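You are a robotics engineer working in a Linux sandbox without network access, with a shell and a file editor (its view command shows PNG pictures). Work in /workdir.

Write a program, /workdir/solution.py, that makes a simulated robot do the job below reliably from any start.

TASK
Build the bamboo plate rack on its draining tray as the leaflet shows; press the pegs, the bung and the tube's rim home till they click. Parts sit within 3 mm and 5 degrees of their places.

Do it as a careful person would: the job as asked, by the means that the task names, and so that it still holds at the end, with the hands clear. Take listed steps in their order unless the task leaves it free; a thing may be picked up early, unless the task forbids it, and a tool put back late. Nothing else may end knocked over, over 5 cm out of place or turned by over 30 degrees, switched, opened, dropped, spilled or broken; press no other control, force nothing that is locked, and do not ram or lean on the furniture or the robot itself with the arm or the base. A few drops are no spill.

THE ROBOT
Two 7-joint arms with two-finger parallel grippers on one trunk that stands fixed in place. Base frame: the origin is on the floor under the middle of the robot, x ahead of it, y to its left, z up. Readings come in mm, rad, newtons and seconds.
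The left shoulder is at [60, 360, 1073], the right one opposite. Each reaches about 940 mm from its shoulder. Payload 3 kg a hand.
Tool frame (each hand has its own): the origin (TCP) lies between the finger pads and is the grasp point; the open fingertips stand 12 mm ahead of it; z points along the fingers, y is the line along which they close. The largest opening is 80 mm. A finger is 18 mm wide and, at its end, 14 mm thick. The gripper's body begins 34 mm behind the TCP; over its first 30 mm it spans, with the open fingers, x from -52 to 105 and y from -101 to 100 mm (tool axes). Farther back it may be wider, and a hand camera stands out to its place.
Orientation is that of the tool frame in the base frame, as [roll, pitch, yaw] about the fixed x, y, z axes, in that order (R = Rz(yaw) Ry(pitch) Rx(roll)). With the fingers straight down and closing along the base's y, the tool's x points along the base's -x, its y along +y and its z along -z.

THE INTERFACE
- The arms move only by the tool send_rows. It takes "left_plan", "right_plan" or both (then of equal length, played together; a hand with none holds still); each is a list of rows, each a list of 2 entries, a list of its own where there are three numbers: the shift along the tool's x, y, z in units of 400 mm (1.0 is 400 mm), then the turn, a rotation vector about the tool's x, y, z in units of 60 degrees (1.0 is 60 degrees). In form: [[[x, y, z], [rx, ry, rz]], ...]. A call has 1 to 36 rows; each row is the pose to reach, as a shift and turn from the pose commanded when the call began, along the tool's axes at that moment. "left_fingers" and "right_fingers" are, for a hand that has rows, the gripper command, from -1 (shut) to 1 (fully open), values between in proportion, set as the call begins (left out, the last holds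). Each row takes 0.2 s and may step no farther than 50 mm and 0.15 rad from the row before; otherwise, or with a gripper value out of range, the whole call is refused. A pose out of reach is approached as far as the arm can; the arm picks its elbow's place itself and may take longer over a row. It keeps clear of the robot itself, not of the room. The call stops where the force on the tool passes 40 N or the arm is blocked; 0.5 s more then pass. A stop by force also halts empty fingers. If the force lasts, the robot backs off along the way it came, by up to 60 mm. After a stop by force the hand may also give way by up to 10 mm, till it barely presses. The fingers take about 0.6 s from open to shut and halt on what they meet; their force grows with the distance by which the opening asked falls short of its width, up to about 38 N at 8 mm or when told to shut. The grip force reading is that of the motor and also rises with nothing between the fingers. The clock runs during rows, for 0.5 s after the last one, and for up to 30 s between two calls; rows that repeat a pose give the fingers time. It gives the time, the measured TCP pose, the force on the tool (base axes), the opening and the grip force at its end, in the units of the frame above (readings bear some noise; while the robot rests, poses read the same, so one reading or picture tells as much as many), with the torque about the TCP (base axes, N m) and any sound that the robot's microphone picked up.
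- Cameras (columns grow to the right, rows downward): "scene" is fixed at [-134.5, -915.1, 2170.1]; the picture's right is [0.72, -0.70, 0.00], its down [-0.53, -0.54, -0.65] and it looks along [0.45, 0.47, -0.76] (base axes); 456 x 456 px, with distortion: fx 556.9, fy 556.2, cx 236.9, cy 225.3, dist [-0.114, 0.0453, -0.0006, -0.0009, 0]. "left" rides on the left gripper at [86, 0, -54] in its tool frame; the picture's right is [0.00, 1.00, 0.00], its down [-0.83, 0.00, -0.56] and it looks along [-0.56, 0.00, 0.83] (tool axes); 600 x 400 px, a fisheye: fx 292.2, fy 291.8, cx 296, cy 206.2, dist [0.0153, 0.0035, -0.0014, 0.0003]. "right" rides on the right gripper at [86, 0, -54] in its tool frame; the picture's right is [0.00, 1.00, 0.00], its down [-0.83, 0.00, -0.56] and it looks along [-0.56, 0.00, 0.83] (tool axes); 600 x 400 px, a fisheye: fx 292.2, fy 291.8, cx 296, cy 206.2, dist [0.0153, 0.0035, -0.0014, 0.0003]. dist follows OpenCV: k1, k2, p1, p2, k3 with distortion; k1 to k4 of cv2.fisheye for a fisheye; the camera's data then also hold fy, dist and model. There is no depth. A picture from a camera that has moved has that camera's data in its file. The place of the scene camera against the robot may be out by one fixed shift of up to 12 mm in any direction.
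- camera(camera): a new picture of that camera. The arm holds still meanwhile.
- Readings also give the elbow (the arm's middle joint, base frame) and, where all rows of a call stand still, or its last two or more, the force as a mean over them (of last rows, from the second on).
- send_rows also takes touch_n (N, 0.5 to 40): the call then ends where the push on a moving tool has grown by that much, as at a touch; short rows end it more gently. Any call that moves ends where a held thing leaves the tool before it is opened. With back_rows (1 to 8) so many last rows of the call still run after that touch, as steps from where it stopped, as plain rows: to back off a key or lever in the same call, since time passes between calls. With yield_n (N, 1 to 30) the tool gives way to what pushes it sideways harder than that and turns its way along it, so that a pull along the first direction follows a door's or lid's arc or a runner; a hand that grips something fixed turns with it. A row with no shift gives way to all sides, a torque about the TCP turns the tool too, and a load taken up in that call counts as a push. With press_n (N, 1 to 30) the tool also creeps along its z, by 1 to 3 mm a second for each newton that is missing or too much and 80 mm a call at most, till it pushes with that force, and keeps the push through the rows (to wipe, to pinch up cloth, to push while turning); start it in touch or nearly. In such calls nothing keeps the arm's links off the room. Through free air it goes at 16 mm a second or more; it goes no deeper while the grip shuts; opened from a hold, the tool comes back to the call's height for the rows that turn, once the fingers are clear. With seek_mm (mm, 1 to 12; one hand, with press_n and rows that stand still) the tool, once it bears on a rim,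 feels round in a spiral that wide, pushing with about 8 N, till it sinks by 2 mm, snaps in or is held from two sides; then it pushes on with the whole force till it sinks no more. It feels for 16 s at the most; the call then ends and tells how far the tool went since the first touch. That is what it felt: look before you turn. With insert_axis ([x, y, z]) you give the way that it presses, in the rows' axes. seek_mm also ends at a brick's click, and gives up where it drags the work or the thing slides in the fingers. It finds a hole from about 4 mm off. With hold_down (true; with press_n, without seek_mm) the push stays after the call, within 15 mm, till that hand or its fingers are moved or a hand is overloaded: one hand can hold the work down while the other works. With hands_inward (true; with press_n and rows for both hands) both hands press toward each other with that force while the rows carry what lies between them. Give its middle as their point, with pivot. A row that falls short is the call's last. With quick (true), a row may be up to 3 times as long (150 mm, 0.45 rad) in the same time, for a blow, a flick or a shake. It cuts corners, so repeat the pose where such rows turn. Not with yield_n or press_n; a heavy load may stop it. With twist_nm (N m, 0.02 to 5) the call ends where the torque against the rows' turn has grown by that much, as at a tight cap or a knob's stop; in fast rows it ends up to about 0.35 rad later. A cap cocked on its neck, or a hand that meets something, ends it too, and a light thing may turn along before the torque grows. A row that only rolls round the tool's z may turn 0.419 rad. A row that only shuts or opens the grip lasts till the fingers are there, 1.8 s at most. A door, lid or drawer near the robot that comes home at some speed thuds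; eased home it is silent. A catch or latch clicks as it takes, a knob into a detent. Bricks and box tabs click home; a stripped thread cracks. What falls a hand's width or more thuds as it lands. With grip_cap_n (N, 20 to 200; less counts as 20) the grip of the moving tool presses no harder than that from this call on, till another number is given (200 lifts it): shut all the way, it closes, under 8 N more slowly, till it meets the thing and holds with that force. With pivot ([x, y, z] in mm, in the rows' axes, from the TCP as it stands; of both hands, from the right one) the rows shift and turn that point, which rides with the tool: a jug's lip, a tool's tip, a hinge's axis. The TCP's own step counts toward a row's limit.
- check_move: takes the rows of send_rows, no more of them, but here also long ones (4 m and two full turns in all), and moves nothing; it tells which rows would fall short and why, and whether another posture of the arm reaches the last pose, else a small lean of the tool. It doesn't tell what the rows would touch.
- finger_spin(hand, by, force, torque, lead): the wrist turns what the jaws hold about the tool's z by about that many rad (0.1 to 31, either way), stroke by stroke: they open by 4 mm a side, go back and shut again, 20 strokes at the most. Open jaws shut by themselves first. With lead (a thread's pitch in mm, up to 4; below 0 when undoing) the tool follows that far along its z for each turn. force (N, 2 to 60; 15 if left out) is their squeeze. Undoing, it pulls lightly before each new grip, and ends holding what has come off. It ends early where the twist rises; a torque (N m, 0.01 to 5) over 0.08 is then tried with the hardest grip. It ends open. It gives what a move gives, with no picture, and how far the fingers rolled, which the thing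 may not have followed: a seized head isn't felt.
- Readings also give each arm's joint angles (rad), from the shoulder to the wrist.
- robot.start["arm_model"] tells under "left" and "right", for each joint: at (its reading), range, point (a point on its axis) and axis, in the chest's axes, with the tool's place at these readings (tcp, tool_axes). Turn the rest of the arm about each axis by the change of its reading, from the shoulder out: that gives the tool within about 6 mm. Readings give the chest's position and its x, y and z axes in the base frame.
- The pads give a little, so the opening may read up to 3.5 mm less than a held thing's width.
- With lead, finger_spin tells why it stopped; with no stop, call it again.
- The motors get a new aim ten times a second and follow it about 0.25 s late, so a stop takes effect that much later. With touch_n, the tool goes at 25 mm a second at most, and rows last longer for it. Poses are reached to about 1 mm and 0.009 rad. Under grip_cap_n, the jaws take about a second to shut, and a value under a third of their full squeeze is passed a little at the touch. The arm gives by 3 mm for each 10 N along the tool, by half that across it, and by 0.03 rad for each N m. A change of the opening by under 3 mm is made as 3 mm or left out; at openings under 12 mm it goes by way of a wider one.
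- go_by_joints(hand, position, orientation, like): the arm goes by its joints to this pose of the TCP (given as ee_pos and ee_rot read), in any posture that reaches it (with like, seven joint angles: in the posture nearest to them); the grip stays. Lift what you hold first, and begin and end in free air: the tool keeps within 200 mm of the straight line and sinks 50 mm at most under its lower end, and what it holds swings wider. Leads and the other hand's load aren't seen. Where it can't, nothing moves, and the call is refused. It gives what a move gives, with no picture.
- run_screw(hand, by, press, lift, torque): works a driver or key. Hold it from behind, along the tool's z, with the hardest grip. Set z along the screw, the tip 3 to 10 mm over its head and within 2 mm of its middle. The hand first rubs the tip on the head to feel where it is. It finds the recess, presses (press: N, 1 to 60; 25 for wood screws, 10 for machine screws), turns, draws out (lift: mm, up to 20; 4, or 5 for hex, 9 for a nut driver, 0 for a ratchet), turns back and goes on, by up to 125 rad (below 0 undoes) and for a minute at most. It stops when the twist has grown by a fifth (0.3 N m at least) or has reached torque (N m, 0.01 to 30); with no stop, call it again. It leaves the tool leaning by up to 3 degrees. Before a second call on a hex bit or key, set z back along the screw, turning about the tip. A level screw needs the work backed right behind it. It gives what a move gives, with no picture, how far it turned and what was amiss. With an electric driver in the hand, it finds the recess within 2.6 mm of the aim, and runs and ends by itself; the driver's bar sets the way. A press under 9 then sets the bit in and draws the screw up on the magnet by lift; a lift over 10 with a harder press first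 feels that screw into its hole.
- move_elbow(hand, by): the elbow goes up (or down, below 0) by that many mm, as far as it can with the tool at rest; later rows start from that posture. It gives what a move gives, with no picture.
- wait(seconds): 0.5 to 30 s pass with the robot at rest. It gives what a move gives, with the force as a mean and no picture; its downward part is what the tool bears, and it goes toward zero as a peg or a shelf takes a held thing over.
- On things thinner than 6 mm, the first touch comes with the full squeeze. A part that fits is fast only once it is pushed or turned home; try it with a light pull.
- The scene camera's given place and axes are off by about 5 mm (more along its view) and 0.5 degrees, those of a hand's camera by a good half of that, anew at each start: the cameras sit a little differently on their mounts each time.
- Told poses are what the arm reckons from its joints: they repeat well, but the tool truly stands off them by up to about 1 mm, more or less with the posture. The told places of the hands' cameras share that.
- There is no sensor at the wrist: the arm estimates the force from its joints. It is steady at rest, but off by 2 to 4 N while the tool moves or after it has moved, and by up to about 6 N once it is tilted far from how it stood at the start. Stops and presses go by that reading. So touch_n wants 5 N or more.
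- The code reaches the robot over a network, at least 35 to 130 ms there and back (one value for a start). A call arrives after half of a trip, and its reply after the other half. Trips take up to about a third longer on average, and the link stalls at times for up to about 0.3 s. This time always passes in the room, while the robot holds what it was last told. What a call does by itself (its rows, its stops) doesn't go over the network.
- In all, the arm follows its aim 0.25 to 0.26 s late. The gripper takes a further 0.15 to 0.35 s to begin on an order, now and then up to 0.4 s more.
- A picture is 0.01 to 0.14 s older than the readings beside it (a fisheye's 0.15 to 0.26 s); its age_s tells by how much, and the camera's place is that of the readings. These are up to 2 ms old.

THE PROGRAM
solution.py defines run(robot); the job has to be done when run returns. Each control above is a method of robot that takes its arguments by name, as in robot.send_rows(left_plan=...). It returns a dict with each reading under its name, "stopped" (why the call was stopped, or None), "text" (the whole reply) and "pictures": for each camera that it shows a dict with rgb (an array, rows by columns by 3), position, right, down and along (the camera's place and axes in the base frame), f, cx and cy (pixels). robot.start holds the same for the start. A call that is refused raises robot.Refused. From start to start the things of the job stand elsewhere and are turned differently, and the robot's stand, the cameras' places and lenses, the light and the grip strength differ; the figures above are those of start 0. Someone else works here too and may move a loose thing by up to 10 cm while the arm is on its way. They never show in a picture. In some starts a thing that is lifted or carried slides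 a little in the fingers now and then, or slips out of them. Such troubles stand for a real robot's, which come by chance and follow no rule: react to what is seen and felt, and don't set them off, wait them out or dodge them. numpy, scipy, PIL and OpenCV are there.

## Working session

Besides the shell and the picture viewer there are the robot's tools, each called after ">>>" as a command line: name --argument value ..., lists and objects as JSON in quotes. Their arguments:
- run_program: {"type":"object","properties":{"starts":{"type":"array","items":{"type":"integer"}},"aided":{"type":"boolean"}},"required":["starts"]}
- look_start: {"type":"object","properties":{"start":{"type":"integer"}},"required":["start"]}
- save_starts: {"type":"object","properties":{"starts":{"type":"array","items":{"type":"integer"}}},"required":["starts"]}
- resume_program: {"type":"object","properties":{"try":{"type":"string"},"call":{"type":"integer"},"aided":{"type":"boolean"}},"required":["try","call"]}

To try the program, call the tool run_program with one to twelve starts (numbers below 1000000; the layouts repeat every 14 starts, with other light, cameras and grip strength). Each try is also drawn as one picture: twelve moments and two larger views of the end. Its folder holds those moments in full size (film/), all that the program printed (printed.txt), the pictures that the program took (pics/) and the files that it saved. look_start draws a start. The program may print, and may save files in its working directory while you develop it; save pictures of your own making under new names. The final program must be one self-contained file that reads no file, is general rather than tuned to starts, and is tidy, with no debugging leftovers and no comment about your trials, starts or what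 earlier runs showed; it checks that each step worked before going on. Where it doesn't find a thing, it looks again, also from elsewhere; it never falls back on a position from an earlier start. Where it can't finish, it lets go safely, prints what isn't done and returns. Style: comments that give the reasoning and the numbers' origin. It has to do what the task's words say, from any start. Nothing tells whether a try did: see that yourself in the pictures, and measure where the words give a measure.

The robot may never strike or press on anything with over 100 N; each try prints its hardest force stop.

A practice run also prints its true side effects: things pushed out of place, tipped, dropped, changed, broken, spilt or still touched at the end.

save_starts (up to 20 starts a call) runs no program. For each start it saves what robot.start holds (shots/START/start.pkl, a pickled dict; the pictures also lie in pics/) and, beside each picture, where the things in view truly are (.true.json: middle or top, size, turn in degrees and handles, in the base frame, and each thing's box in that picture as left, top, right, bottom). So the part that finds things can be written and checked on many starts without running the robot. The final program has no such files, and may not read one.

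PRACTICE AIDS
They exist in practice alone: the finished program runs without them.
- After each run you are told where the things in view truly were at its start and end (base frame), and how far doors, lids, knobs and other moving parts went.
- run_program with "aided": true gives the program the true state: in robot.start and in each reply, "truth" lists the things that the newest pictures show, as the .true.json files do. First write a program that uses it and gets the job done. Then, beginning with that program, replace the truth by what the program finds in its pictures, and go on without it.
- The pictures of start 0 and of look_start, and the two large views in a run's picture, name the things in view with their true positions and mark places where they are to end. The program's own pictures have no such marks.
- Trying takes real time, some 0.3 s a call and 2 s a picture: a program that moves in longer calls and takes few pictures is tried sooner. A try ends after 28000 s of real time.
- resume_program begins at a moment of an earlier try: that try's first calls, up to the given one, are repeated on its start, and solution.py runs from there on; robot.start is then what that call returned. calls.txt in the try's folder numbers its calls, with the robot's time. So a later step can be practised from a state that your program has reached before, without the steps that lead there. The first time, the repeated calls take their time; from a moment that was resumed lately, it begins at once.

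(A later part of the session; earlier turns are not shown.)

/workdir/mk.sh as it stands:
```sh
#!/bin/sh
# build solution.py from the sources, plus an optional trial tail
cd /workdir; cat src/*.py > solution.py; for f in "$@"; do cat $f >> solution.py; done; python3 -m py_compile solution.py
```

```bash
cd /workdir; ./lg 014_start1 170 | grep -v '^refit tray' | head -170
```

```text
plan bung right 0.06 [-0.01 20. 0. ] [0. 0. 23.85] True
refit bung ([-1.66 -2.38 -0. ] [0. -0. 0.02]) 1.00 37.29 pic32
gripped bung 19.70 ([-0.2 0.28 -0.65] [0.05 0.11 -0.08])
sight bung ([0.18 -0.69 -0.09] [0.01 0.07 -0. ]) ([-0.12 0.04 -0. ] [0. 0. 0.03]) (0.90 26.81) (0.98 98.21) pic38
ready ([-0.04 -0.77 10.91] [-0.06 0.07 -0.32])
 #40 t95.5 send r n12 {'touch_n': 7} p[702.2 -223.9 769.9] F[-0.5 0.3 2.2] gap20.4 row 11: TOUCH
lowered bung ([0.33 -0.95 2.4 ] [-0.06 -0.05 0.13]) True
 #41 t98.9 send r n19 {'touch_n': 28} p[703. -223.5 768.5] F[0.8 -1. 3.4] gap20.4 heard: snap | row 14: TOUCH
pressed bung ([1.08 -1.47 1. ] [-0.06 -0.1 0.13]) (heard: snap)
placed bung ([0.31 -0.43 -0.31] [-0.19 -0.23 0. ]) (1.00 25.92) pic44
plan foot left 0.00 [-105.01 0. -0. ] [0. 0. 22.5] True
refit foot ([0.66 0.12 -0. ] [0. -0. -0.24]) 0.98 125.64 pic49
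gripped foot 19.40 ([0.3 -0.05 -0.2 ] [0.09 0.11 0.21])
sight foot ([-1.2 0.62 -1.01] [0.3 0.17 -0.07]) ([0.2 -0.17 0. ] [0. 0. 0.06]) (0.92 76.15) (0.56 141.52) pic55
ready ([-0.02 0.42 8.57] [-0.17 -0.12 0.06])
lowered foot ([-0.16 -0.26 0.07] [-0.11 0.16 -0.06]) False
placed foot ([-0.05 -0.48 -0.14] [0.23 0.37 -0.04]) (0.95 110.17) pic60
plan foot right 0.08 [181.76 20. 0. ] [-15. 0. 24.85] True
refit foot ([-0.67 -0.73 -0. ] [0. -0. 0.]) 0.69 133.28 pic65
gripped foot 19.40 ([0.17 -0.44 -0.84] [0.19 0.11 0.05])
sight foot ([0.09 -0.62 -1.17] [-0.3 -0.31 -0.02]) ([0.24 -0.43 -0. ] [0. 0. 0.03]) (0.97 86.25) (0.95 107.00) pic71
ready ([0. 0.37 8.96] [0.13 -0.09 0.01])
lowered foot ([0.86 0.28 -0.21] [-0.14 -0.2 -0.09]) False
placed foot ([0.61 0.49 -0.36] [-0.03 0.15 0.07]) (0.90 133.56) pic76
plan rail left 1.15 [-8.49 -0. 0. ] [75. -0. 18.] True
refit rail ([1.59 -1.47 -0. ] [-0. -0. 0.04]) 0.92 240.42 pic81
gripped rail 21.80 ([-0.27 -0.25 -0. ] [-0.02 -0. 0.06])
sight rail ([-1.23 -0. -0.82] [0.03 -0.09 -0.26]) ([-0.52 0.77 -0. ] [-0. -0. 0.06]) (0.94 68.15) (0.65 116.02) pic87
ready ([0.42 -2.45 15.91] [0.33 -0.03 0.37])
lowered rail ([0.13 -0.21 0.11] [0.27 -0.09 -0.15]) False
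placed rail ([-0.32 0.31 -0.06] [0.04 -0.16 -0.18]) (0.97 200.27) pic92
plan rail left 0.31 [32.79 0. -0. ] [-60. 0. 18.] True
refit rail ([-0.63 1.49 -0. ] [-0. 0. -0.06]) 0.97 257.23 pic95
gripped rail 21.80 ([0.15 0.28 -0.3 ] [-0.03 0.11 0.04])
sight rail ([-1.16 0.73 -3.04] [-0.08 2.22 -0.26]) ([0.07 0.16 -0. ] [-0. -0. -0.02]) (0.89 98.26) (0.62 121.88) pic102
ready ([0.19 0.7 16.95] [0.11 -0.01 0.17])
 #104 t230.4 send l n18 {'touch_n': 7} p[708.2 -1.1 772.6] F[1.1 2.3 0.5] gap21.8 row 18: TOUCH
lowered rail ([0.08 0.37 0.55] [-0. -0.01 0.17]) True
placed rail ([0.18 0.16 -0.15] [0.05 0.24 0.29]) (0.95 217.10) pic107
plan peg right 0.06 [130.12 20. 0. ] [0. 0. 70.35] True
refit holder ([-0.34 1.74 -0. ] [-0. 0. 0.24]) 0.92 119.39 pic112
gripped peg 12.20 ([-0.21 -0.25 0.3 ] [0.15 0.17 0.15])
sight peg ([0.68 -0.46 0.01] [-0.09 0.3 0. ]) ([0.48 -0. -0. ] [0. 0. 0.35]) (1.00 8.44) (0.80 263.13) pic118
ready ([0.79 -1.02 13.53] [-0.17 0.01 -0.22])
 #120 t262.7 send r n15 {'touch_n': 7} p[784.4 13.9 844.6] F[0.5 -1.6 2. ] gap12.2 row 8: TOUCH
lowered peg ([0.28 -0.7 11.13] [-0.17 0.01 -0.22]) True
 #121 t266.0 send r n4 {'seek_mm': 3, 'press_n': 10} p[785.2 13.8 838.3] F[0.5 -1.3 2.4] gap12.2 the right tool went since the first touch: [0.8, 0.0, -6.5] | row 4: it s
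sought peg ([-0.34 0.03 4.83] [-0.01 0.01 0.26])
 #122 t270.3 send r n19 {'touch_n': 28} p[787.1 14.6 832.9] F[-1.7 -3.2 25.5] gap12.2 heard: snap
pressed peg ([-2.97 0.67 -0.58] [0.24 0.49 0.32]) (heard: snap)
placed peg ([-0.15 0.22 -0.29] [0.03 -0.38 0. ]) (0.46 14.56) pic125
plan peg right 0.52 [130.37 20. -0. ] [0. 0. 70.35] True
refit holder ([0.22 0.08 -0. ] [-0. 0. 0.07]) 0.96 135.70 pic127
gripped peg 12.20 ([0.2 -0.28 1.3 ] [0.09 -0.29 -0.01])
sight peg ([0.17 -0.38 -0.01] [-0.51 0.32 0. ]) ([0.73 -0.81 -0. ] [0. 0. -0.18]) (1.00 12.96) (0.83 180.48) pic133
ready ([-0.04 -0.23 13.91] [-0.05 0.04 0.14])
 #135 t293.5 send r n15 {'touch_n': 7} p[787.3 -22.4 839.6] F[0.3 -0.4 0.9] gap12.2 row 10: TOUCH
lowered peg ([-0.04 -0.03 6.91] [-0.05 0.04 0.25]) True
 #136 t297.9 send r n19 {'touch_n': 28} p[788.6 -21.3 832. ] F[-3.4 -3.2 22.6] gap12.2 heard: snap
pressed peg ([-1.53 -0.93 -0.69] [0.07 0.17 0.25]) (heard: snap)
placed peg ([-0.29 -0.27 -0.35] [0.24 -0.33 -0. ]) (0.81 16.07) pic139
plan peg right 0.10 [130.43 20. -0. ] [0. 0. 70.35] True
refit holder ([0.36 -0.15 -0. ] [-0. -0. -0.04]) 0.95 127.88 pic141
gripped peg 12.20 ([0.57 0.02 -0.17] [-0.16 -0.12 0.18])
sight peg ([-0.23 0.32 0. ] [-0.1 0.33 -0. ]) ([0.66 -0.6 -0. ] [0. 0. 0.06]) (0.92 10.33) (0.90 176.13) pic147
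ready ([0.27 -0.16 13.33] [0.03 0.21 -0.06])
 #149 t320.7 send r n15 {'touch_n': 7} p[789.2 -58.3 839.6] F[2. -0.6 0.5] gap12.2 row 12: TOUCH
lowered peg ([-0.08 -0.45 5.43] [0.03 0.21 -0.06]) True
 #150 t325.1 send r n19 {'touch_n': 28} p[789.9 -57.4 833.5] F[-1.8 -2.1 23.4] gap12.2 heard: snap
pressed peg ([-1.05 -1.56 -0.67] [-0.04 0.6 0. ]) (heard: snap)
placed peg ([0.04 0.24 -0.07] [0.42 -0.38 0. ]) (0.96 23.09) pic153
plan peg right 0.00 [-49.6 0. 0. ] [0. 0. 68.] True
refit holder ([0.03 1.24 -0. ] [-0. 0. -0.09]) 1.00 150.06 pic156
gripped peg 12.20 ([0.15 -0.08 -0.11] [-0.2 -0.29 0.19])
sight peg ([1.94 -0.65 -0.14] [0.44 0.66 0. ]) ([-0.14 -1.05 0. ] [0. -0. 0.24]) (0.97 30.47) (1.00 108.79) pic162
ready ([-0.39 0.38 14.3 ] [-0. 0.02 -0.06])
 #164 t352.9 send r n16 {'touch_n': 7} p[791.9 -92. 842.1] F[0. -0.8 0.9] gap12.2 row 9: TOUCH
lowered peg ([-0.07 -0.12 10.41] [-0.16 0.02 -0.06]) True
 #165 t365.6 send r n4 {'seek_mm': 3, 'press_n': 10} p[788.7 -92.5 831. ] F[-0.2 0.6 0.9] gap12.2 the right tool went since the first touch: [-3.3, -0.7, -7.5] | heard: s
sought peg ([-0.39 -3.16 -0.69] [-0.03 -0.11 -0.18])
pressed peg ([-1.77 0.99 -4.7 ] [0.57 0.01 -0.17]) ()
placed peg ([-1.24 0.18 -0.17] [-0.7 -0.12 -0. ]) (1.00 40.29) pic169
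plan peg right 0.00 [-49.69 0. 0. ] [0. 0. 68.] True
refit holder ([0.77 0.69 -0. ] [-0. 0. -0.02]) 1.00 161.79 pic172
gripped peg 12.20 ([-0.33 -0.31 -0.11] [0.04 -0. -0.12])
sight peg ([1.91 -1.22 -0.22] [0.7 1.33 -0. ]) ([0.04 0.74 -0. ] [-0. -0. -0.05]) (0.97 31.28) (0.99 120.25) pic178
ready ([-0.24 0.72 13.57] [0.01 -0.05 -0.06])
 #180 t395.4 send r n15 {'touch_n': 7} p[792.6 -127.4 842.5] F[0.2 -0.5 1.2] gap12.2 row 8: TOUCH
lowered peg ([-0.47 0.87 10.77] [-0.07 0.03 -0.06]) True
 #181 t398.2 send r n4 {'seek_mm': 3, 'press_n': 10} p[793. -126.9 831.4] F[0.6 -3.7 2.6] gap12.2 the right tool went since the first touch: [0.5, 0.3, -10.7] | row 4: it
sought peg ([-0.64 1.22 -0.31] [-0.23 -0.13 -0. ])
 #182 t402.9 send r n19 {'touch_n': 28} p[795.2 -124.2 824.6] F[-1.2 -0.9 3.6] gap12.2 row 19: TOUCH
pressed peg ([-2.81 4.56 -7.14] [0.13 0.07 -0.06]) ()
placed peg ([0.11 0.39 -0.54] [-0.03 -0.28 -0. ]) (0.97 31.47) pic185
plan peg right 0.00 [-49.71 0. 0. ] [0. 0. 68.] True
refit holder ([0.79 0.44 -0. ] [-0. -0. -0.26]) 0.91 196.23 pic187
gripped peg 12.20 ([0.29 -0.34 -0.01] [-0.2 0.11 0.13])
sight peg ([2.07 -0.49 -0.08] [0.04 0.79 0. ]) ([-0.24 0.18 0. ] [0. 0. 0.03]) (0.83 19.03) (0.92 101.25) pic193
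ready ([0.33 0.05 13.92] [0.08 -0.18 0.11])
 #195 t428.0 send r n15 {'touch_n': 7} p[710.4 11.1 831.6] F[0.9 -1.4 0.9] gap12.2 row 15: TOUCH
lowered peg ([0.15 0.67 0.02] [0.08 -0.18 0.11]) True
 #196 t432.0 send r n19 {'touch_n': 28} p[712.4 12.8 828.7] F[0.4 -2.4 3.2] gap12.2 row 17: TOUCH
pressed peg ([-1.89 2.79 -2.89] [0.13 0.18 0.11]) ()
placed peg ([0.23 0.02 -0.26] [0.27 -0.07 0. ]) (0.83 22.10) pic199
plan peg right 0.00 [-49.98 0. 0. ] [0. 0. 68.] True
refit holder ([0.65 0.72 -0. ] [0. -0. -0.08]) 0.88 202.60 pic201
gripped peg 12.20 ([0.15 0.27 -0.11] [-0.09 -0. 0.23])
sight peg ([1.55 -1.43 -0.16] [0.71 1.16 0. ]) ([0.45 0.45 0. ] [-0. 0. 0.04]) (0.89 17.47) (0.90 87.54) pic207
ready ([0.55 -0.11 13.86] [0.15 -0.1 0.02])
lowered peg ([-0.23 0.19 -0.14] [0.11 -0.06 0.01]) False
 #210 t460.4 send r n19 {'touch_n': 28} p[714.6 -20.8 828.5] F[-0.5 -2.1 4. ] gap12.2 row 14: TOUCH
pressed peg ([-2.32 2.55 -3.25] [0.19 0.18 0.01]) ()
placed peg ([-0.03 -0.16 -0.21] [0.14 0.01 -0. ]) (0.88 11.50) pic213
plan peg right 0.00 [-65.05 0. 0. ] [0. 0. 68.] True
refit holder ([0.5 0.38 -0. ] [-0. -0. -0.16]) 0.62 149.10 pic216
gripped peg 12.20 ([0.5 0.14 0.59] [0.02 0.11 0.31])
sight peg ([1.65 -1.57 -0.15] [0.6 0.67 0. ]) ([0.02 0.37 0. ] [-0. 0. 0.16]) (0.77 28.60) (0.84 103.46) pic223
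ready ([0.14 -0.25 13.04] [-0.06 0.04 0.29])
 #225 t486.3 send r n15 {'touch_n': 7} p[714.7 -60. 842. ] F[1.2 -0.8 1.7] gap12.2 row 7: TOUCH
lowered peg ([0.13 0.11 10.94] [-0.06 0.04 0.29]) True
 #226 t504.2 send r n4 {'seek_mm': 3, 'press_n': 10} p[712.3 -62. 829.7] F[2.8 -4.4 8.5] gap12.2 the right tool went since the first touch: [-2.1, -1.9, -1.1]
sought peg ([0.98 -2.61 -1.35] [0.3 -0.36 -0.85])
pressed peg ([-0.27 -0.41 -11.06] [0.63 -0.24 -0.22]) ()
placed peg ([-0.47 -0.11 -0.19] [-0.09 0.26 -0. ]) (0.89 21.95) pic230
plan peg right 0.06 [114.79 20. -0. ] [0. 0. 70.35] True
refit holder ([-0.56 -0.73 -0. ] [-0. 0. 0.3]) 0.83 140.50 pic232
gripped peg 12.20 ([0.08 -0.6 0.18] [-0.01 0. -0.38])
sight peg ([-1.18 0.74 0. ] [0.23 -0.22 -0. ]) ([0.53 -0.24 -0. ] [0. 0. -0.36]) (1.00 11.94) (1.00 143.18) pic238
ready ([0.14 0.3 14.05] [-0.21 -0.3 0.13])
lowered peg ([-0.49 -0.34 -0.25] [-0.03 0.19 0.14]) False
pressed peg ([-0.28 -3.02 -12.45] [-0.36 0.19 0.2 ]) ()
placed peg ([-0.6 -0.01 -0.33] [-0.49 0.4 -0. ]) (1.00 19.25) pic244
plan peg right 0.06 [115.08 20. -0. ] [0. 0. 70.35] True
refit holder ([0.16 0.14 -0. ] [0. 0. -0.14]) 0.90 119.56 pic246
gripped peg 12.20 ([0.41 0.12 -0.34] [-0.18 -0.11 -0.07])
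sight peg ([-0.67 0.2 -0.01] [-0.05 0.08 -0. ]) ([0.22 1.85 0. ] [-0. 0. 0.11]) (0.93 11.82) (0.99 146.78) pic252
ready ([-0.31 -0.71 13.84] [0.1 0.23 -0.42])
 #254 t557.4 send r n15 {'touch_n': 7} p[717.9 -133.4 845.2] F[1.5 -2. 1.4] gap12.2 row 6: TOUCH
lowered peg ([0.27 -0.31 10.84] [0.1 0.23 -0.42]) True
 #255 t561.0 send r n4 {'seek_mm': 3, 'press_n': 10} p[718.5 -135.7 834.1] F[0.4 -2.9 2.6] gap12.2 the right tool went since the first touch: [-0.1, -2.2, -11.1] | row 4:
sought peg ([-1.8 0.76 -0.26] [-0.05 0.27 -0.26])
 #256 t565.6 send r n19 {'touch_n': 28} p[720.7 -133.7 826.7] F[0.4 -1.4 1.1] gap12.2 row 19: TOUCH
pressed peg ([-1.78 -2.39 -7.66] [-0.19 0.06 -0.25]) ()
placed peg ([-0.8 0.17 -0.47] [-0.79 0.37 0. ]) (0.76 12.76) pic259
plan sieve right 0.00 [0.46 -0. -0. ] [0. 0. 16.] True
refit sieve ([-1.31 -2.75 -0. ] [-0. 0. -0.06]) 0.92 84.85 pic261
gripped sieve 52.40 ([-0.43 0.18 0.3 ] [-0.03 -0.11 0.08])
sight sieve ([-5.72 -0.07 0.12] [0.6 -2.88 -0. ]) ([-0.11 -0.53 -0. ] [0. 0. -0.12]) (0.87 62.97) (0.93 124.01) pic267
ready ([-0.14 0.15 21.41] [0.03 0.2 -0.12])
 #269 t587.6 send r n5 {'touch_n': 7} p[794.1 -211.2 778.9] F[0. -1. 1.] gap52.4 row 5: TOUCH
lowered sieve ([0.23 -0.2 20.67] [0.03 -0.14 -0.12]) True
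 #270 t604.8 send r n4 {'seek_mm': 3, 'press_n': 10} p[796.7 -211.1 775.6] F[1. 4.1 7.5] gap52.4 the right tool went since the first touch: [2.6, 0.1, -3.0]
sought sieve ([0.95 -2.86 17.36] [0.03 -0.25 1.09])
placed sieve ([0.03 -0.44 0.15] [-0.05 0.03 -0. ]) (0.00 0.00) pic273
plan tube right 0.00 [-6.62 0. -0. ] [0. 0. 92.] True
refit tube ([-0.22 -2.56 -0. ] [-0. -0. -2.33]) 0.89 117.81 pic275
gripped tube 53.00 ([-0.21 -0.39 -0.1 ] [-0.09 0.23 -0.03])
 #280 t622.2 send r n13 p[746.6 -383.8 873.5] F[2.3 -0.3 -0.4] gap0.0 row 6: the held thing left the tool; the commanded pose is now the measured one
```

View /workdir/runs/014_start1/film.png

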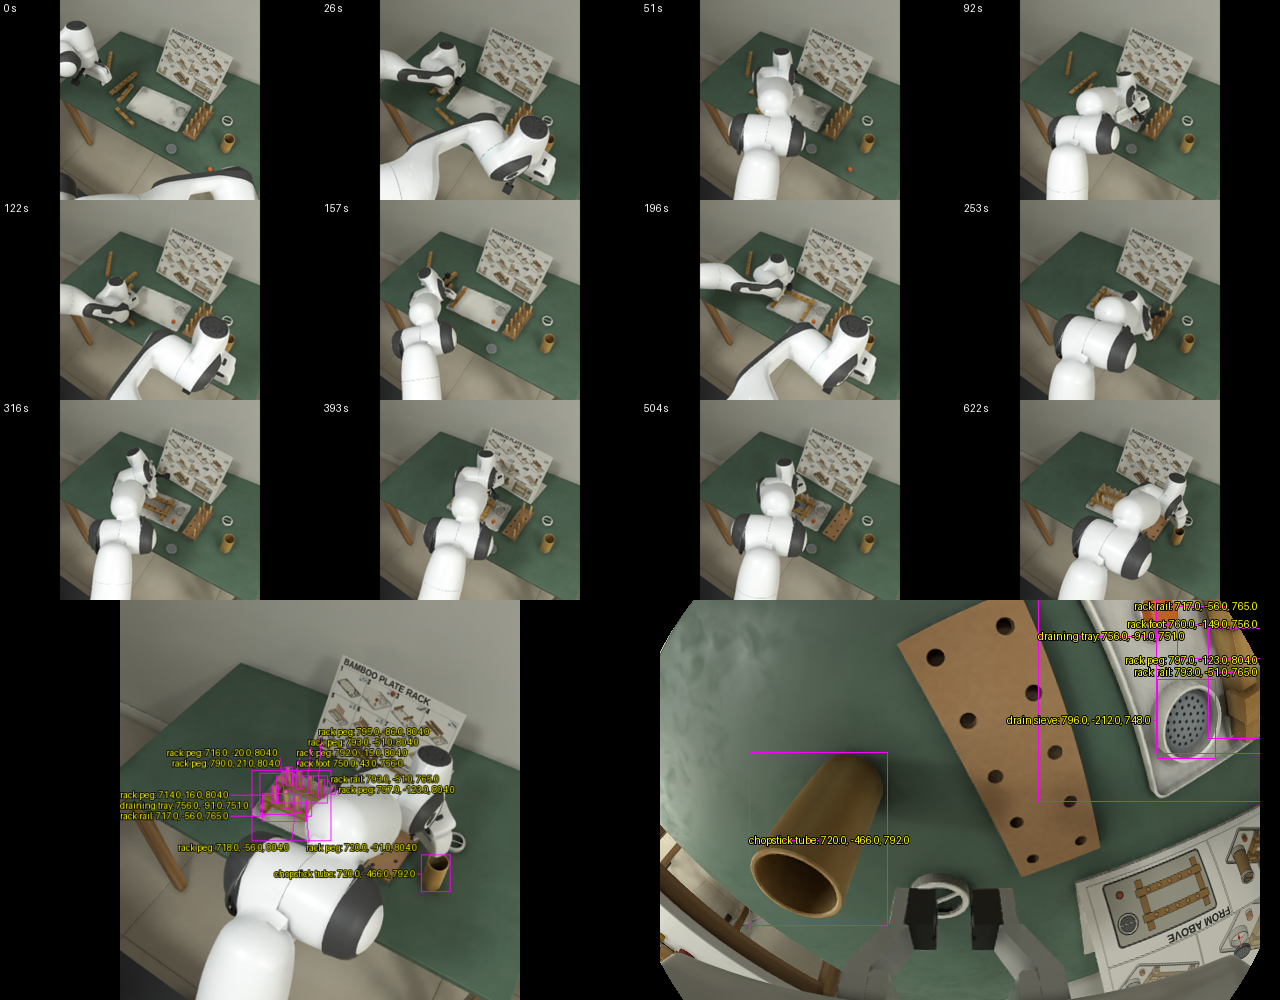

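```bash
cd /workdir; grep -n -E 'heard|touch_n.: 28|seek' runs/014_start1/log.txt | cut -c1-330; sed -n 1,12p runs/014_start1/calls.txt; grep -E '^ *(19[3-8]|20[7-9]|21[01]) ' runs/014_start1/calls.txt
```

```text
34:   #41 t98.9 send r n19 {'touch_n': 28} p[ 703.  -223.5  768.5] F[ 0.8 -1.   3.4] gap20.4 heard: snap | stopped in row 14 (right hand): TOUCH
35:pressed bung ([ 1.08 -1.47  1.  ] [-0.06 -0.1   0.13]) (heard: snap)
145:   #121 t266.0 send r n4 {'seek_mm': 3, 'press_n': 10} p[785.2  13.8 838.3] F[ 0.5 -1.3  2.4] gap12.2 the right tool went since the first touch: [0.8, 0.0, -6.5] | stopped in row 4 (right hand): it sank and bears again, or is held from two sides; the commanded pose is now the measured one
147:   #122 t270.3 send r n19 {'touch_n': 28} p[787.1  14.6 832.9] F[-1.7 -3.2 25.5] gap12.2 heard: snap
148:pressed peg ([-2.97  0.67 -0.58] [0.24 0.49 0.32]) (heard: snap)
168:   #136 t297.9 send r n19 {'touch_n': 28} p[788.6 -21.3 832. ] F[-3.4 -3.2 22.6] gap12.2 heard: snap
169:pressed peg ([-1.53 -0.93 -0.69] [0.07 0.17 0.25]) (heard: snap)
189:   #150 t325.1 send r n19 {'touch_n': 28} p[789.9 -57.4 833.5] F[-1.8 -2.1 23.4] gap12.2 heard: snap
190:pressed peg ([-1.05 -1.56 -0.67] [-0.04  0.6   0.  ]) (heard: snap)
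211:   #165 t365.6 send r n4 {'seek_mm': 3, 'press_n': 10} p[788.7 -92.5 831. ] F[-0.2  0.6  0.9] gap12.2 the right tool went since the first touch: [-3.3, -0.7, -7.5] | heard: snap | stopped in row 4 (right hand): it sank and bears again, or is held from two sides; the commanded pose is now the measured one
213:   #166 t370.0 send r n19 {'touch_n': 28} p[791.6 -90.3 827. ] F[-2.  -1.1 25.6] gap12.2 
235:   #181 t398.2 send r n4 {'seek_mm': 3, 'press_n': 10} p[ 793.  -126.9  831.4] F[ 0.6 -3.7  2.6] gap12.2 the right tool went since the first touch: [0.5, 0.3, -10.7] | stopped in row 4 (right hand): it sank and bears again, or is held from two sides; the commanded pose is now the measured one
237:   #182 t402.9 send r n19 {'touch_n': 28} p[ 795.2 -124.2  824.6] F[-1.2 -0.9  3.6] gap12.2 stopped in row 19 (right hand): TOUCH
258:   #196 t432.0 send r n19 {'touch_n': 28} p[712.4  12.8 828.7] F[ 0.4 -2.4  3.2] gap12.2 stopped in row 17 (right hand): TOUCH
279:   #210 t460.4 send r n19 {'touch_n': 28} p[714.6 -20.8 828.5] F[-0.5 -2.1  4. ] gap12.2 stopped in row 14 (right hand): TOUCH
302:   #226 t504.2 send r n4 {'seek_mm': 3, 'press_n': 10} p[712.3 -62.  829.7] F[ 2.8 -4.4  8.5] gap12.2 the right tool went since the first touch: [-2.1, -1.9, -1.1]
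304:   #227 t508.6 send r n19 {'touch_n': 28} p[713.2 -60.1 820. ] F[ 0.7 -3.8 27.7] gap12.2 
325:   #241 t535.9 send r n19 {'touch_n': 28} p[716.9 -96.5 821.3] F[-2.6 -1.7 22.1] gap12.6 
346:   #255 t561.0 send r n4 {'seek_mm': 3, 'press_n': 10} p[ 718.5 -135.7  834.1] F[ 0.4 -2.9  2.6] gap12.2 the right tool went since the first touch: [-0.1, -2.2, -11.1] | stopped in row 4 (right hand): it sank and bears again, or is held from two sides; the commanded pose is now the measured one
348:   #256 t565.6 send r n19 {'touch_n': 28} p[ 720.7 -133.7  826.7] F[ 0.4 -1.4  1.1] gap12.2 stopped in row 19 (right hand): TOUCH
369:   #270 t604.8 send r n4 {'seek_mm': 3, 'press_n': 10} p[ 796.7 -211.1  775.6] F[1.  4.1 7.5] gap52.4 the right tool went since the first touch: [2.6, 0.1, -3.0]
1 3.3 s send_rows
2 5.5 s send_rows
3 10.3 s send_rows
4 13.0 s send_rows
5 13.1 s camera
6 15.6 s send_rows
7 15.7 s camera
8 18.3 s send_rows
9 18.3 s camera
10 21.7 s send_rows
11 21.7 s camera
12 25.5 s send_rows
193 422.9 s camera
194 424.5 s send_rows
195 428.0 s send_rows
196 432.0 s send_rows
197 433.9 s send_rows
198 435.3 s send_rows
207 451.9 s camera
208 453.5 s send_rows
209 457.0 s send_rows
210 460.4 s send_rows
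211 462.4 s send_rows
```

```bash
cd /workdir; ./lg 014_start0 200 | tail -22; echo; ./lg 014_start2 200 | tail -32
```

```text
sight foot ([-0.24 0.28 -0.52] [-0.07 -0.34 -0.12]) ([-0.04 -0.17 -0. ] [0. 0. 0.08]) (0.91 77.59) (0.97 115.33) pic70
ready ([-0.46 -0.5 9.28] [0.21 0.07 -0.14])
 #72 t154.1 send l n11 {'touch_n': 7} p[750.9 -149.8 768.9] F[0.4 -0.3 4.3] gap19.2 row 11: TOUCH
lowered foot ([-0.67 -0.65 0.63] [0.12 -0.11 -0.07]) True
refit tray ([-0.88 0.19 0. ] [0. 0. -0.06]) 0.99 138.45 pic75
placed foot ([-0.85 -0.67 -0.68] [-0.29 0.98 -0.07]) (0.90 126.57) pic75
plan rail left 2.40 [14.7 0. 0. ] [0. 0. 18.] False
refit rail ([-1.12 1.57 0. ] [-0. -0. -0.02]) 0.89 272.21 pic78
gripped rail 21.80 ([-0.36 0.14 -0.4 ] [-0.21 -0. 0.09])
ready ([0.42 0.65 2.8 ] [0.29 -0.23 0.1 ])
lowered rail ([0.48 0.82 0.1 ] [0.17 -0.11 0.22]) False
refit tray ([0.84 6.44 0. ] [-0. -0. 1.]) 0.91 71.13 pic88
placed rail ([-0.25 0.73 0.23] [-0.27 0.03 -0.07]) (0.76 270.94) pic88
plan rail right 0.55 [89.93 -0. 0. ] [75. -0. 18.] True
refit rail ([10.73 -10.13 0. ] [0. 0. -1.7]) 0.55 348.98 pic93
plan rail right 0.55 [88.23 -0. -0. ] [75. -0. 18.] True
refit rail ([15.18 -5.48 0. ] [-0. -0. -1.19]) 0.39 250.38 pic95
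find rail [569.07 82.37 740. ] pic98
plan rail right 0.55 [87.21 -0. -0. ] [-75. 0. 18.] True
refit rail ([0.43 -0.61 0. ] [-0. -0. -0.06]) 0.98 236.19 pic101
gripped rail 21.80 ([-0.15 -0.22 -0.4 ] [0.09 0. -0.03])
 #106 t340.1 send r n13 p[808. -146.6 804.4] F[-0.4 -0.2 -0.1] gap21.8 right hand out of reach, approached as far as the arm can: row 10 (row 10: joint 1 at its end (1 is at the shoulder); short by 9.

refit rail ([0.7 0.8 -0. ] [-0. -0. -0.03]) 0.88 240.60 pic80
gripped rail 21.60 ([0.31 0.54 -0.2 ] [0.09 0.11 -0. ])
refit tray ([-0.08 -0.46 -0. ] [-0. -0. -0.06]) 0.97 110.61 pic86
sight rail ([-1.68 -0.08 -0.32] [-0.03 -0.18 -0.03]) ([-0.02 0.18 -0. ] [-0. -0. -0.1]) (0.86 70.78) (0.60 108.17) pic86
ready ([-0.19 -1.58 15.9 ] [-0.13 0.06 -0.06])
lowered rail ([0.15 -0.39 0.68] [-0.13 -0.05 -0.07]) False
refit tray ([0.33 -0.61 0. ] [0. -0. 0.06]) 0.92 128.95 pic91
placed rail ([0.08 0.37 0.05] [-0.04 -0.06 0.07]) (0.96 202.33) pic91
plan rail left 0.00 [0.51 0. -0. ] [0. 0. 18.] True
refit rail ([-0.6 -1.39 -0. ] [-0. 0. 0.02]) 0.91 270.99 pic94
gripped rail 21.80 ([0.51 -0.11 0.2 ] [-0.21 -0.12 -0.31])
refit tray ([-0.32 0.28 -0. ] [-0. 0. 0.02]) 0.98 83.51 pic100
sight rail ([2.34 -0.22 -0.8 ] [0.12 -0.13 0.53]) ([-0.11 0.26 0. ] [-0. 0. -0.01]) (0.77 162.18) (0.97 83.51) pic100
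ready ([0.24 -0.33 16.57] [0.14 0.09 -0.17])
lowered rail ([0.21 -0.18 0.18] [-0.05 -0.14 -0.06]) False
refit tray ([0.1 -0.61 0. ] [-0. 0. -0.1]) 0.96 111.95 pic105
placed rail ([0.13 -0.37 0.1 ] [-0.01 -0.05 -0.08]) (0.84 242.23) pic105
plan peg right 0.11 [134.17 27. -0. ] [0. 0. 70.78] True
refit holder ([-0.52 -0.35 -0. ] [0. 0. 0.15]) 0.99 129.65 pic110
gripped peg 12.00 ([-0.25 -0.89 -0.27] [0.13 -0.01 -0.07])
refit tray ([-1.37 1.27 0. ] [-0. -0. 0.15]) 0.93 144.50 pic116
sight peg ([1.62 0.71 -0.02] [0.24 0.15 -0. ]) ([0.21 -0.07 -0. ] [0. 0. 0.04]) (0.85 4.87) (0.90 149.29) pic116
ready ([0.54 -0.32 14.26] [0.32 -0.12 -0.35])
 #118 t253.1 send r n16 {'touch_n': 7} p[801.6 42.6 844.5] F[0.2 0.2 0.8] gap11.8 row 9: TOUCH
lowered peg ([0.2 -0.14 10.06] [0.06 -0.02 -0.02]) True
 #119 t267.2 send r n4 {'seek_mm': 3, 'press_n': 10} p[801.3 43.3 834.7] F[1.3 0.5 -0.5] gap12.0 the right tool went since the first touch: [-0.5, 0.5, -5.4] | heard: snap | row 4: it sank and bears a
sought peg ([0.63 -0.27 0.27] [-0.64 -0.13 0.97])
 #120 t271.8 send r n19 {'touch_n': 28} p[802.6 44.2 833.7] F[1.4 -0.3 1. ] gap12.0 row 19: TOUCH
pressed peg ([2.88 -0.94 -0.7 ] [-0.97 -0.69 0.93]) ()
refit tray ([-1.05 0.82 0. ] [0. -0. -0.12]) 0.75 177.24 pic123
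placed peg ([0.39 -0.35 -0.06] [0.11 0.48 -0. ]) (0.78 20.88) pic123
plan peg left inf [-0.69 -0. -0. ] [0. 0. 68.] True
```

```bash
cd /workdir; cat base.py | head -60; cat tmp/exp1.py | head -50; sed -n 250,262p runs/014_start1/log.txt | cut -c1-200; tail -4 runs/014_start0/log.txt | cut -c1-600
```

```text
import numpy as np
from scipy.spatial.transform import Rotation as Rot
R0=np.diag([-1.,1,-1])
def ori(yaw, pitch=0, roll=0):
    # yaw 0: camera on the robot's side, looking ahead; pitch>0 swings the fingers away from the camera side
    return Rot.from_euler('ZYX',[yaw,-pitch,roll],degrees=True).as_matrix()@R0
def slack(side,p,R):
    r=np.array(p,float)-[60,360 if side=='left' else -360,1073]; a=r@R[:,2]; b=np.sqrt(r@r-a*a)
    return 719.3-np.hypot(a-207,b-88)
class Arm:
    def __init__(s,robot,side,st):
        s.r=robot; s.side=side; s.st=st
        if 'last' not in st: st['last']=robot.start
        e=Rot.from_matrix(s.R@R0).as_euler('ZYX',degrees=True); e[1]*=-1
        if side=='left' and e[0]>100: e[0]-=360
        if side=='right' and e[0]<-100: e[0]+=360
        s.ang=e
    @property
    def pos(s): return np.array(s.st['last'][s.side+'_ee_pos'],float)
    @property
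    def R(s): return Rot.from_euler('xyz',s.st['last'][s.side+'_ee_rot']).as_matrix()
    def rows(s,p,ang,step=45,rstep=7.5,hold=0):
        p0,Ra=s.pos,s.R; p=np.array(p,float); ang=np.array(ang,float)
        n=max(1,int(np.ceil(max(np.linalg.norm(p-p0)/step,np.linalg.norm(ang-s.ang)/rstep))))
        rows=[]; angs=[]
        for i in range(1,n+1):
            a=s.ang+(ang-s.ang)*i/n; angs.append(a)
            rows.append([list(Ra.T@(p-p0)*i/n/400),list(Rot.from_matrix(Ra.T@ori(*a)).as_rotvec()/(np.pi/3))])
        return rows+[rows[-1]]*hold, angs+[ang]*hold
    def move(s,p=None,ang=None,step=45,fingers=None,hold=1,show=False,**kw):
        ang=s.ang if ang is None else (list(ang)+[0,0])[:3]
        p=s.pos if p is None else p
        if slack(s.side,p,ori(*ang))<1: print('OUT OF REACH',p,ang,slack(s.side,p,ori(*ang))); return s.st['last']
        e=Rot.from_matrix(s.R@R0).as_euler('ZYX',degrees=True); e[1]*=-1; e[0]+=360*np.round((s.ang[0]-e[0])/360); s.ang=e
        rows,angs=s.rows(p,ang,step,hold=hold)
        n=36 if np.abs(np.array(ang)-s.ang).max()<150 else 16
        a={s.side+'_plan':rows[:n]}
        if fingers is not None: a[s.side+'_fingers']=fingers
        r=s.r.send_rows(**a,**kw); s.st['last']=r; s.ang=np.array(angs[:n][-1],float)
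        if len(rows)>n and not r['stopped']: return s.move(p,ang,step,None,hold,show,**kw)
        print(s.side[0],'t',r['time'],'->',np.round(p,1),np.round(ang),'d',np.round(s.pos-p,1),'F',r[s.side+'_ft_force'],'gap',r[s.side+'_finger_gap'],r[s.side+'_grasp_force'],r['stopped'],'err',np.round(Rot.from_matrix(ori(*ang)@s.R.T).as_rotvec(),3),{k:v for k,v in r.items() if not(k.startswith(('left','right','chest')) or k in('stopped','text','time','truth','pictures'))} or '')
        if show: print(r['text'])
        return r
    def look(s):
        r=s.r.camera(camera=s.side); return r['pictures'][s.side]
    def view(s,cam,ang):
        ang=(list(ang)+[0,0])[:3]
        s.move(np.array(cam)-ori(*ang)@[86,0,-54],ang,hold=2); return s.look()

def run(robot):
    link=Link(robot); a=Arm(link,'right')
    f=open('out.txt','w')
    def P(*w): print(*w,file=f,flush=True)
    np.set_printoptions(precision=2,suppress=True,linewidth=200)
    a.set_fingers(40); a.move(raised(a.tool,60)); a.move(tool_pose((760,-100,850),170,27)); 
    cmd=a.tool; rng=np.random.default_rng(0)
    def step(tw,n=1):
        nonlocal cmd
        rows=[[list(tw[:3]/400*k/n),list(tw[3:]/(np.pi/3)*k/n)] for k in list(range(1,n+1))+[n]]
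        link.call('send_rows',right_plan=rows); cmd=cmd@from_twist(tw)
        e=miss_of(a.tool,cmd); return np.r_[e[0],e[1]]
    for d,r in ((3,1.3),(6,2.5),(1.5,0.7),(3,0),(0,1.3)):
        P('step',d,r)
        for k in range(5):
            tw=np.r_[unit(rng.normal(size=3))*d,unit(rng.normal(size=3))*np.radians(r)]
            P(step(tw),step(-tw))
    P('descent')
    dn=-a.tool[2,:3]
    for k in range(4):
        P(step(np.r_[dn*8,0,0,0],8),step(np.r_[-dn*8,0,0,0],4))
   #191 t418.6 send r n3  p[ 765.8 -364.5  829.3] F[ 0.7 -0.6  0.2] gap12.2 
   #192 t422.9 send r n18  p[709.5   7.6 849.4] F[ 1.6 -0.3  1. ] gap12.2 
refit tray ([-0.19 -0.94 -0.  ] [-0.    0.    0.09]) 0.93 110.26 pic193
sight peg ([ 2.07 -0.49 -0.08] [0.04 0.79 0.  ]) ([-0.24  0.18  0.  ] [0.   0.   0.03]) (0.83 19.03) (0.92 101.25) pic193
   #194 t424.5 send r n2  p[709.8  10.9 845.5] F[ 0.5 -0.7 -0.6] gap12.2 
ready ([ 0.33  0.05 13.92] [ 0.08 -0.18  0.11])
   #195 t428.0 send r n15 {'touch_n': 7} p[710.4  11.1 831.6] F[ 0.9 -1.4  0.9] gap12.2 stopped in row 15 (right hand): TOUCH
lowered peg ([0.15 0.67 0.02] [ 0.08 -0.18  0.11]) True
   #196 t432.0 send r n19 {'touch_n': 28} p[712.4  12.8 828.7] F[ 0.4 -2.4  3.2] gap12.2 stopped in row 17 (right hand): TOUCH
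pressed peg ([-1.89  2.79 -2.89] [0.13 0.18 0.11]) ()
   #197 t433.9 send r n5 {'fingers': -0.3} p[712.7  13.3 827.9] F[ 1.2 -0.7  1.4] gap28.2 
   #198 t435.3 send r n4  p[712.5  13.3 872.9] F[ 0.8 -1.6  0.8] gap28.2 
refit tray ([-0.64  0.22 -0.  ] [-0.  -0.  -0.3]) 0.95 127.52 pic199
   #104 t336.0 send r n5 {'fingers': -1.0} p[566.2   8.  758.4] F[-0.3 -0.5  1.6] gap21.8 
gripped rail 21.80 ([-0.15 -0.22 -0.4 ] [ 0.09  0.   -0.03])
   #105 t337.1 send r n3  p[566.    8.2 775.7] F[ 0.2  0.5 -1.8] gap21.8 
   #106 t340.1 send r n13  p[ 808.  -146.6  804.4] F[-0.4 -0.2 -0.1] gap21.8 right hand out of reach, approached as far as the arm can: row 10 (row 10: joint 1 at its end (1 is at the shoulder); short by 9.0 mm and 0.0 rad)
```

```bash
cd /workdir; cat > tmp/exp2.py <<'EOF'


def run(robot):
    np.set_printoptions(precision=2,suppress=True,linewidth=200)
    f=open('out.txt','w')
    def P(*w): print(*w,file=f,flush=True)
    P([k for k in robot.start])
    def step(dz,**k):
        row=[[0,0,dz/400],[0,0,0]]
        r=robot.send_rows(right_plan=[row]*3,**k)
        P(dz,np.array(r['right_ee_pos']),np.array(r['right_ft_force']),r['right_finger_gap'],[l for l in r['text'].splitlines() if 'heard' in l or 'stop' in l])
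        return r
    robot.camera(camera='right')
    for i in range(16): r=step(1.2)
    P(r['text'])
    robot.camera(camera='right')
    for i in range(8): r=step(-1.5)
    robot.camera(camera='right')
EOF
./mk.sh tmp/exp2.py
```

```text
(no output)
```

>>> resume_program --try "014_start1" --call 194

```text
start 1: the program ran to its end; ended at 453 s after 27 calls; force stops 0; side effects: rack peg7 is still touched; picture: runs/015_start1/film.png
truly, at the start (base frame, mm): draining tray middle [749.0, -100.0, 751.0], turned -88.0 degrees; rack foot middle [597.0, 28.0, 752.0], turned -105.0 degrees; rack rail middle [793.0, 184.0, 751.0], turned -8.0 degrees; rack foot middle [735.0, 126.0, 752.0], turned 2.0 degrees; rack rail middle [888.0, 377.0, 751.0], turned -147.0 degrees; drain sieve middle [562.0, -290.0, 744.0], turned -8.0 degrees; chopstick tube middle [705.0, -525.0, 792.0], turned -17.0 degrees; rack peg middle [684.0, -311.0, 784.0], turned -95.0 degrees; rack peg middle [728.0, -315.0, 784.0], turned -95.0 degrees; rack peg middle [772.0, -318.0, 784.0], turned -95.0 degrees; rack peg middle [816.0, -322.0, 784.0], turned -95.0 degrees; rack peg middle [860.0, -326.0, 784.0], turned -95.0 degrees; rack peg middle [681.0, -355.0, 784.0], turned -95.0 degrees; rack peg middle [725.0, -359.0, 784.0], turned -95.0 degrees; rack peg middle [769.0, -362.0, 784.0], turned -95.0 degrees; rack peg middle [812.0, -366.0, 784.0], turned -95.0 degrees
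truly, at the end (base frame, mm): draining tray middle [751.0, -99.0, 751.0], turned -88.0 degrees; rack foot middle [745.0, 35.0, 756.0], turned -178.0 degrees; rack rail middle [788.0, -59.0, 765.0], turned -87.0 degrees; rack foot middle [754.0, -157.0, 756.0], turned 2.0 degrees; rack rail middle [712.0, -63.0, 765.0], turned 93.0 degrees; drain sieve middle [562.0, -290.0, 744.0], turned -8.0 degrees; chopstick tube middle [705.0, -525.0, 792.0], turned -17.0 degrees; rack peg middle [785.0, 13.0, 804.0], turned -57.0 degrees; rack peg middle [787.0, -23.0, 804.0], turned -87.0 degrees; rack peg middle [788.0, -59.0, 804.0], turned -102.0 degrees; rack peg middle [790.0, -94.0, 804.0], turned 17.0 degrees; rack peg middle [857.0, -328.0, 784.0], turned -95.0 degrees; rack peg middle [678.0, -356.0, 784.0], turned -95.0 degrees; rack peg middle [722.0, -360.0, 784.0], turned -95.0 degrees; rack peg middle [709.0, 9.0, 811.0], turned 3.0 degrees; rack peg middle [791.0, -131.0, 804.0], turned 17.0 degrees
```

```bash
cd /workdir; cat runs/015*/out.txt | cut -c1-400; ls runs/015*/pics
```

```text
['stopped', 'text', 'time', 'left_ee_pos', 'left_ee_rot', 'left_ft_force', 'left_ft_torque', 'left_finger_gap', 'left_grasp_force', 'left_joint angles', 'left_elbow', 'right_ee_pos', 'right_ee_rot', 'right_ft_force', 'right_ft_torque', 'right_finger_gap', 'right_grasp_force', 'right_joint angles', 'right_elbow', "right joints allow a turn about the tool's z of", 'chest position', 'chest axes', 'pi
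1.2 [709.7  10.8 844.5] [ 0.4 -1.1  0.4] 12.2 []
1.2 [709.7  10.7 843.5] [ 0.7 -0.1  0.8] 12.2 []
1.2 [709.7  10.7 842.1] [ 0.5 -0.5  0.6] 12.2 []
1.2 [709.9  10.9 841.3] [ 0.9  0.2 -0.1] 12.2 []
1.2 [710.   10.7 840. ] [ 1.9 -0.1 -0.2] 12.2 []
1.2 [710.   10.9 838.8] [ 1.  -0.2  0.8] 12.2 []
1.2 [710.   10.9 837.3] [0.9 0.2 0.2] 12.2 []
1.2 [710.   10.9 836.4] [2.  0.1 0.7] 12.2 []
1.2 [710.1  10.7 835.1] [ 1.  -0.1  0.8] 12.2 []
1.2 [710.1  10.8 834.2] [ 1.5 -0.8  0.6] 12.2 []
1.2 [710.1  10.9 832.8] [ 0.6 -1.7 -0.2] 12.2 []
1.2 [710.2  10.7 831.8] [ 1.7 -0.8  0.8] 12.2 []
1.2 [710.2  10.8 831.4] [ 1.6 -1.   3.6] 12.2 []
1.2 [710.3  10.8 831.4] [ 1.3 -0.9  5.2] 12.2 []
1.2 [710.4  10.9 831.4] [ 0.6 -1.5  7. ] 12.2 []
1.2 [710.5  11.1 831.3] [ 0.2 -0.9  8.5] 12.2 []
time: 443.2
left_ee_pos: [401.4, 480.7, 1080.4]
left_ee_rot: [3.138, -0.003, 3.136]
left_ft_force: [2.1, 2.0, -0.9]
left_mean force: [2.03, 2.21, -0.82]
left_ft_torque: [-0.31, 0.11, -0.06]
left_finger_gap: 41.8
left_grasp_force: 0.1
left_joint angles: [0.014, -0.62, -0.319, 2.608, -0.206, 1.14, -0.166]
left_elbow: [-58.9, 386.9, 1376.0]
right_ee_pos: [710.5, 11.1, 831.3]
right_ee_rot: [-3.135, -0.016, -2.313]
right_ft_force: [0.2, -0.9, 8.5]
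right_mean force: [0.51, -1.33, 9.02]
right_ft_torque: [-0.02, -0.17, 0.15]
right_finger_gap: 12.2
right_grasp_force: 30.6
right_joint angles: [0.429, 0.939, 0.131, 1.255, -0.141, 0.97, -0.241]
right_elbow: [331.1, -223.9, 1194.1]
right joints allow a turn about the tool's z of: [2.618, -3.665]
chest position: [-0.3, -0.0, 1072.9]
chest axes: [[1.0, 0.0, 0.0002], [0.0, 1.0, 0.0], [-0.0002, 0.0, 1.0]]
-1.5 [710.4  11.  831.4] [ 0.9 -0.7  5.6] 12.2 []
-1.5 [710.5  11.1 831.4] [ 0.  -0.1  4.5] 12.2 []
-1.5 [710.1  11.  831.4] [ 1.  -0.5 -0.5] 12.2 []
-1.5 [710.3  11.  832.5] [ 1.1 -0.5 -1.2] 12.2 []
-1.5 [710.1  11.  833.9] [ 1.5 -1.2 -0.6] 12.2 []
-1.5 [710.1  11.1 835.5] [ 1.5 -0.1 -0.5] 12.2 []
-1.5 [709.9  11.  837.1] [ 1.  -0.5  0.9] 12.2 []
-1.5 [710.   10.7 838.3] [-0.3 -0.4  0.5] 12.2 []
233_right.json
233_right.png
251_right.json
251_right.png
260_right.json
260_right.png
```

```bash
cd /workdir; cat > tmp/exp2.py <<'EOF'


def run(robot):
    np.set_printoptions(precision=2,suppress=True,linewidth=200)
    f=open('out.txt','w')
    def P(*w): print(*w,file=f,flush=True)
    last=[robot.start]
    def go(d,n=1,hold=2,**k):
        R=Rotation.from_euler('xyz',last[0]['right_ee_rot']).as_matrix()
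        v=R.T@np.array(d,float)/400
        rows=[[list(v*(i+1)/n),[0,0,0]] for i in range(n)]
        r=robot.send_rows(right_plan=rows+[rows[-1]]*hold,**k); last[0]=r
        P(np.round(d,1),k,np.array(r['right_ee_pos']),np.array(r['right_ft_force']),r['right_finger_gap'],[l[:100] for l in r['text'].splitlines() if 'heard' in l or 'stop' in l or 'since' in l])
        return 'heard' in r['text']
    p0=np.array(robot.start['right_ee_pos'])
    for i in range(5):
        p=p0+i*np.array([1.6,-35.95,0])
        go(p-np.array(last[0]['right_ee_pos']),2)
        go(p-np.array(last[0]['right_ee_pos']),1)
        if go([0,0,-15],14,0,touch_n=7): break
        if last[0]['right_ee_pos'][2]>838:
            if go([0,0,0],1,3,seek_mm=3,press_n=10): break
        if go([0,0,0],1,20,press_n=18): break
        go([0,0,22],1,2)
        go([0,0,846-last[0]['right_ee_pos'][2]],1,2)
    robot.camera(camera='right')
EOF
./mk.sh tmp/exp2.py
```

```text
(no output)
```

>>> resume_program --try "014_start1" --call 194

```text
start 1: the program ran to its end; ended at 538 s after 34 calls; force stops 0; side effects: rack peg7 is still touched; picture: runs/016_start1/film.png
truly, at the start (base frame, mm): draining tray middle [749.0, -100.0, 751.0], turned -88.0 degrees; rack foot middle [597.0, 28.0, 752.0], turned -105.0 degrees; rack rail middle [793.0, 184.0, 751.0], turned -8.0 degrees; rack foot middle [735.0, 126.0, 752.0], turned 2.0 degrees; rack rail middle [888.0, 377.0, 751.0], turned -147.0 degrees; drain sieve middle [562.0, -290.0, 744.0], turned -8.0 degrees; chopstick tube middle [705.0, -525.0, 792.0], turned -17.0 degrees; rack peg middle [684.0, -311.0, 784.0], turned -95.0 degrees; rack peg middle [728.0, -315.0, 784.0], turned -95.0 degrees; rack peg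 middle [772.0, -318.0, 784.0], turned -95.0 degrees; rack peg middle [816.0, -322.0, 784.0], turned -95.0 degrees; rack peg middle [860.0, -326.0, 784.0], turned -95.0 degrees; rack peg middle [681.0, -355.0, 784.0], turned -95.0 degrees; rack peg middle [725.0, -359.0, 784.0], turned -95.0 degrees; rack peg middle [769.0, -362.0, 784.0], turned -95.0 degrees; rack peg middle [812.0, -366.0, 784.0], turned -95.0 degrees
truly, at the end (base frame, mm): draining tray middle [742.0, -114.0, 751.0], turned -87.0 degrees; rack foot middle [735.0, 19.0, 756.0], turned -177.0 degrees; rack rail middle [778.0, -75.0, 765.0], turned -87.0 degrees; rack foot middle [744.0, -173.0, 756.0], turned 3.0 degrees; rack rail middle [701.0, -79.0, 765.0], turned 93.0 degrees; drain sieve middle [562.0, -290.0, 744.0], turned -8.0 degrees; chopstick tube middle [705.0, -525.0, 792.0], turned -17.0 degrees; rack peg middle [775.0, -3.0, 804.0], turned -57.0 degrees; rack peg middle [777.0, -38.0, 804.0], turned -87.0 degrees; rack peg middle [778.0, -74.0, 804.0], turned -102.0 degrees; rack peg middle [780.0, -110.0, 804.0], turned 17.0 degrees; rack peg middle [857.0, -328.0, 784.0], turned -95.0 degrees; rack peg middle [678.0, -356.0, 784.0], turned -95.0 degrees; rack peg middle [722.0, -360.0, 784.0], turned -95.0 degrees; rack peg middle [707.0, -144.0, 827.0], turned -1.0 degrees; rack peg middle [782.0, -146.0, 804.0], turned 18.0 degrees
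```

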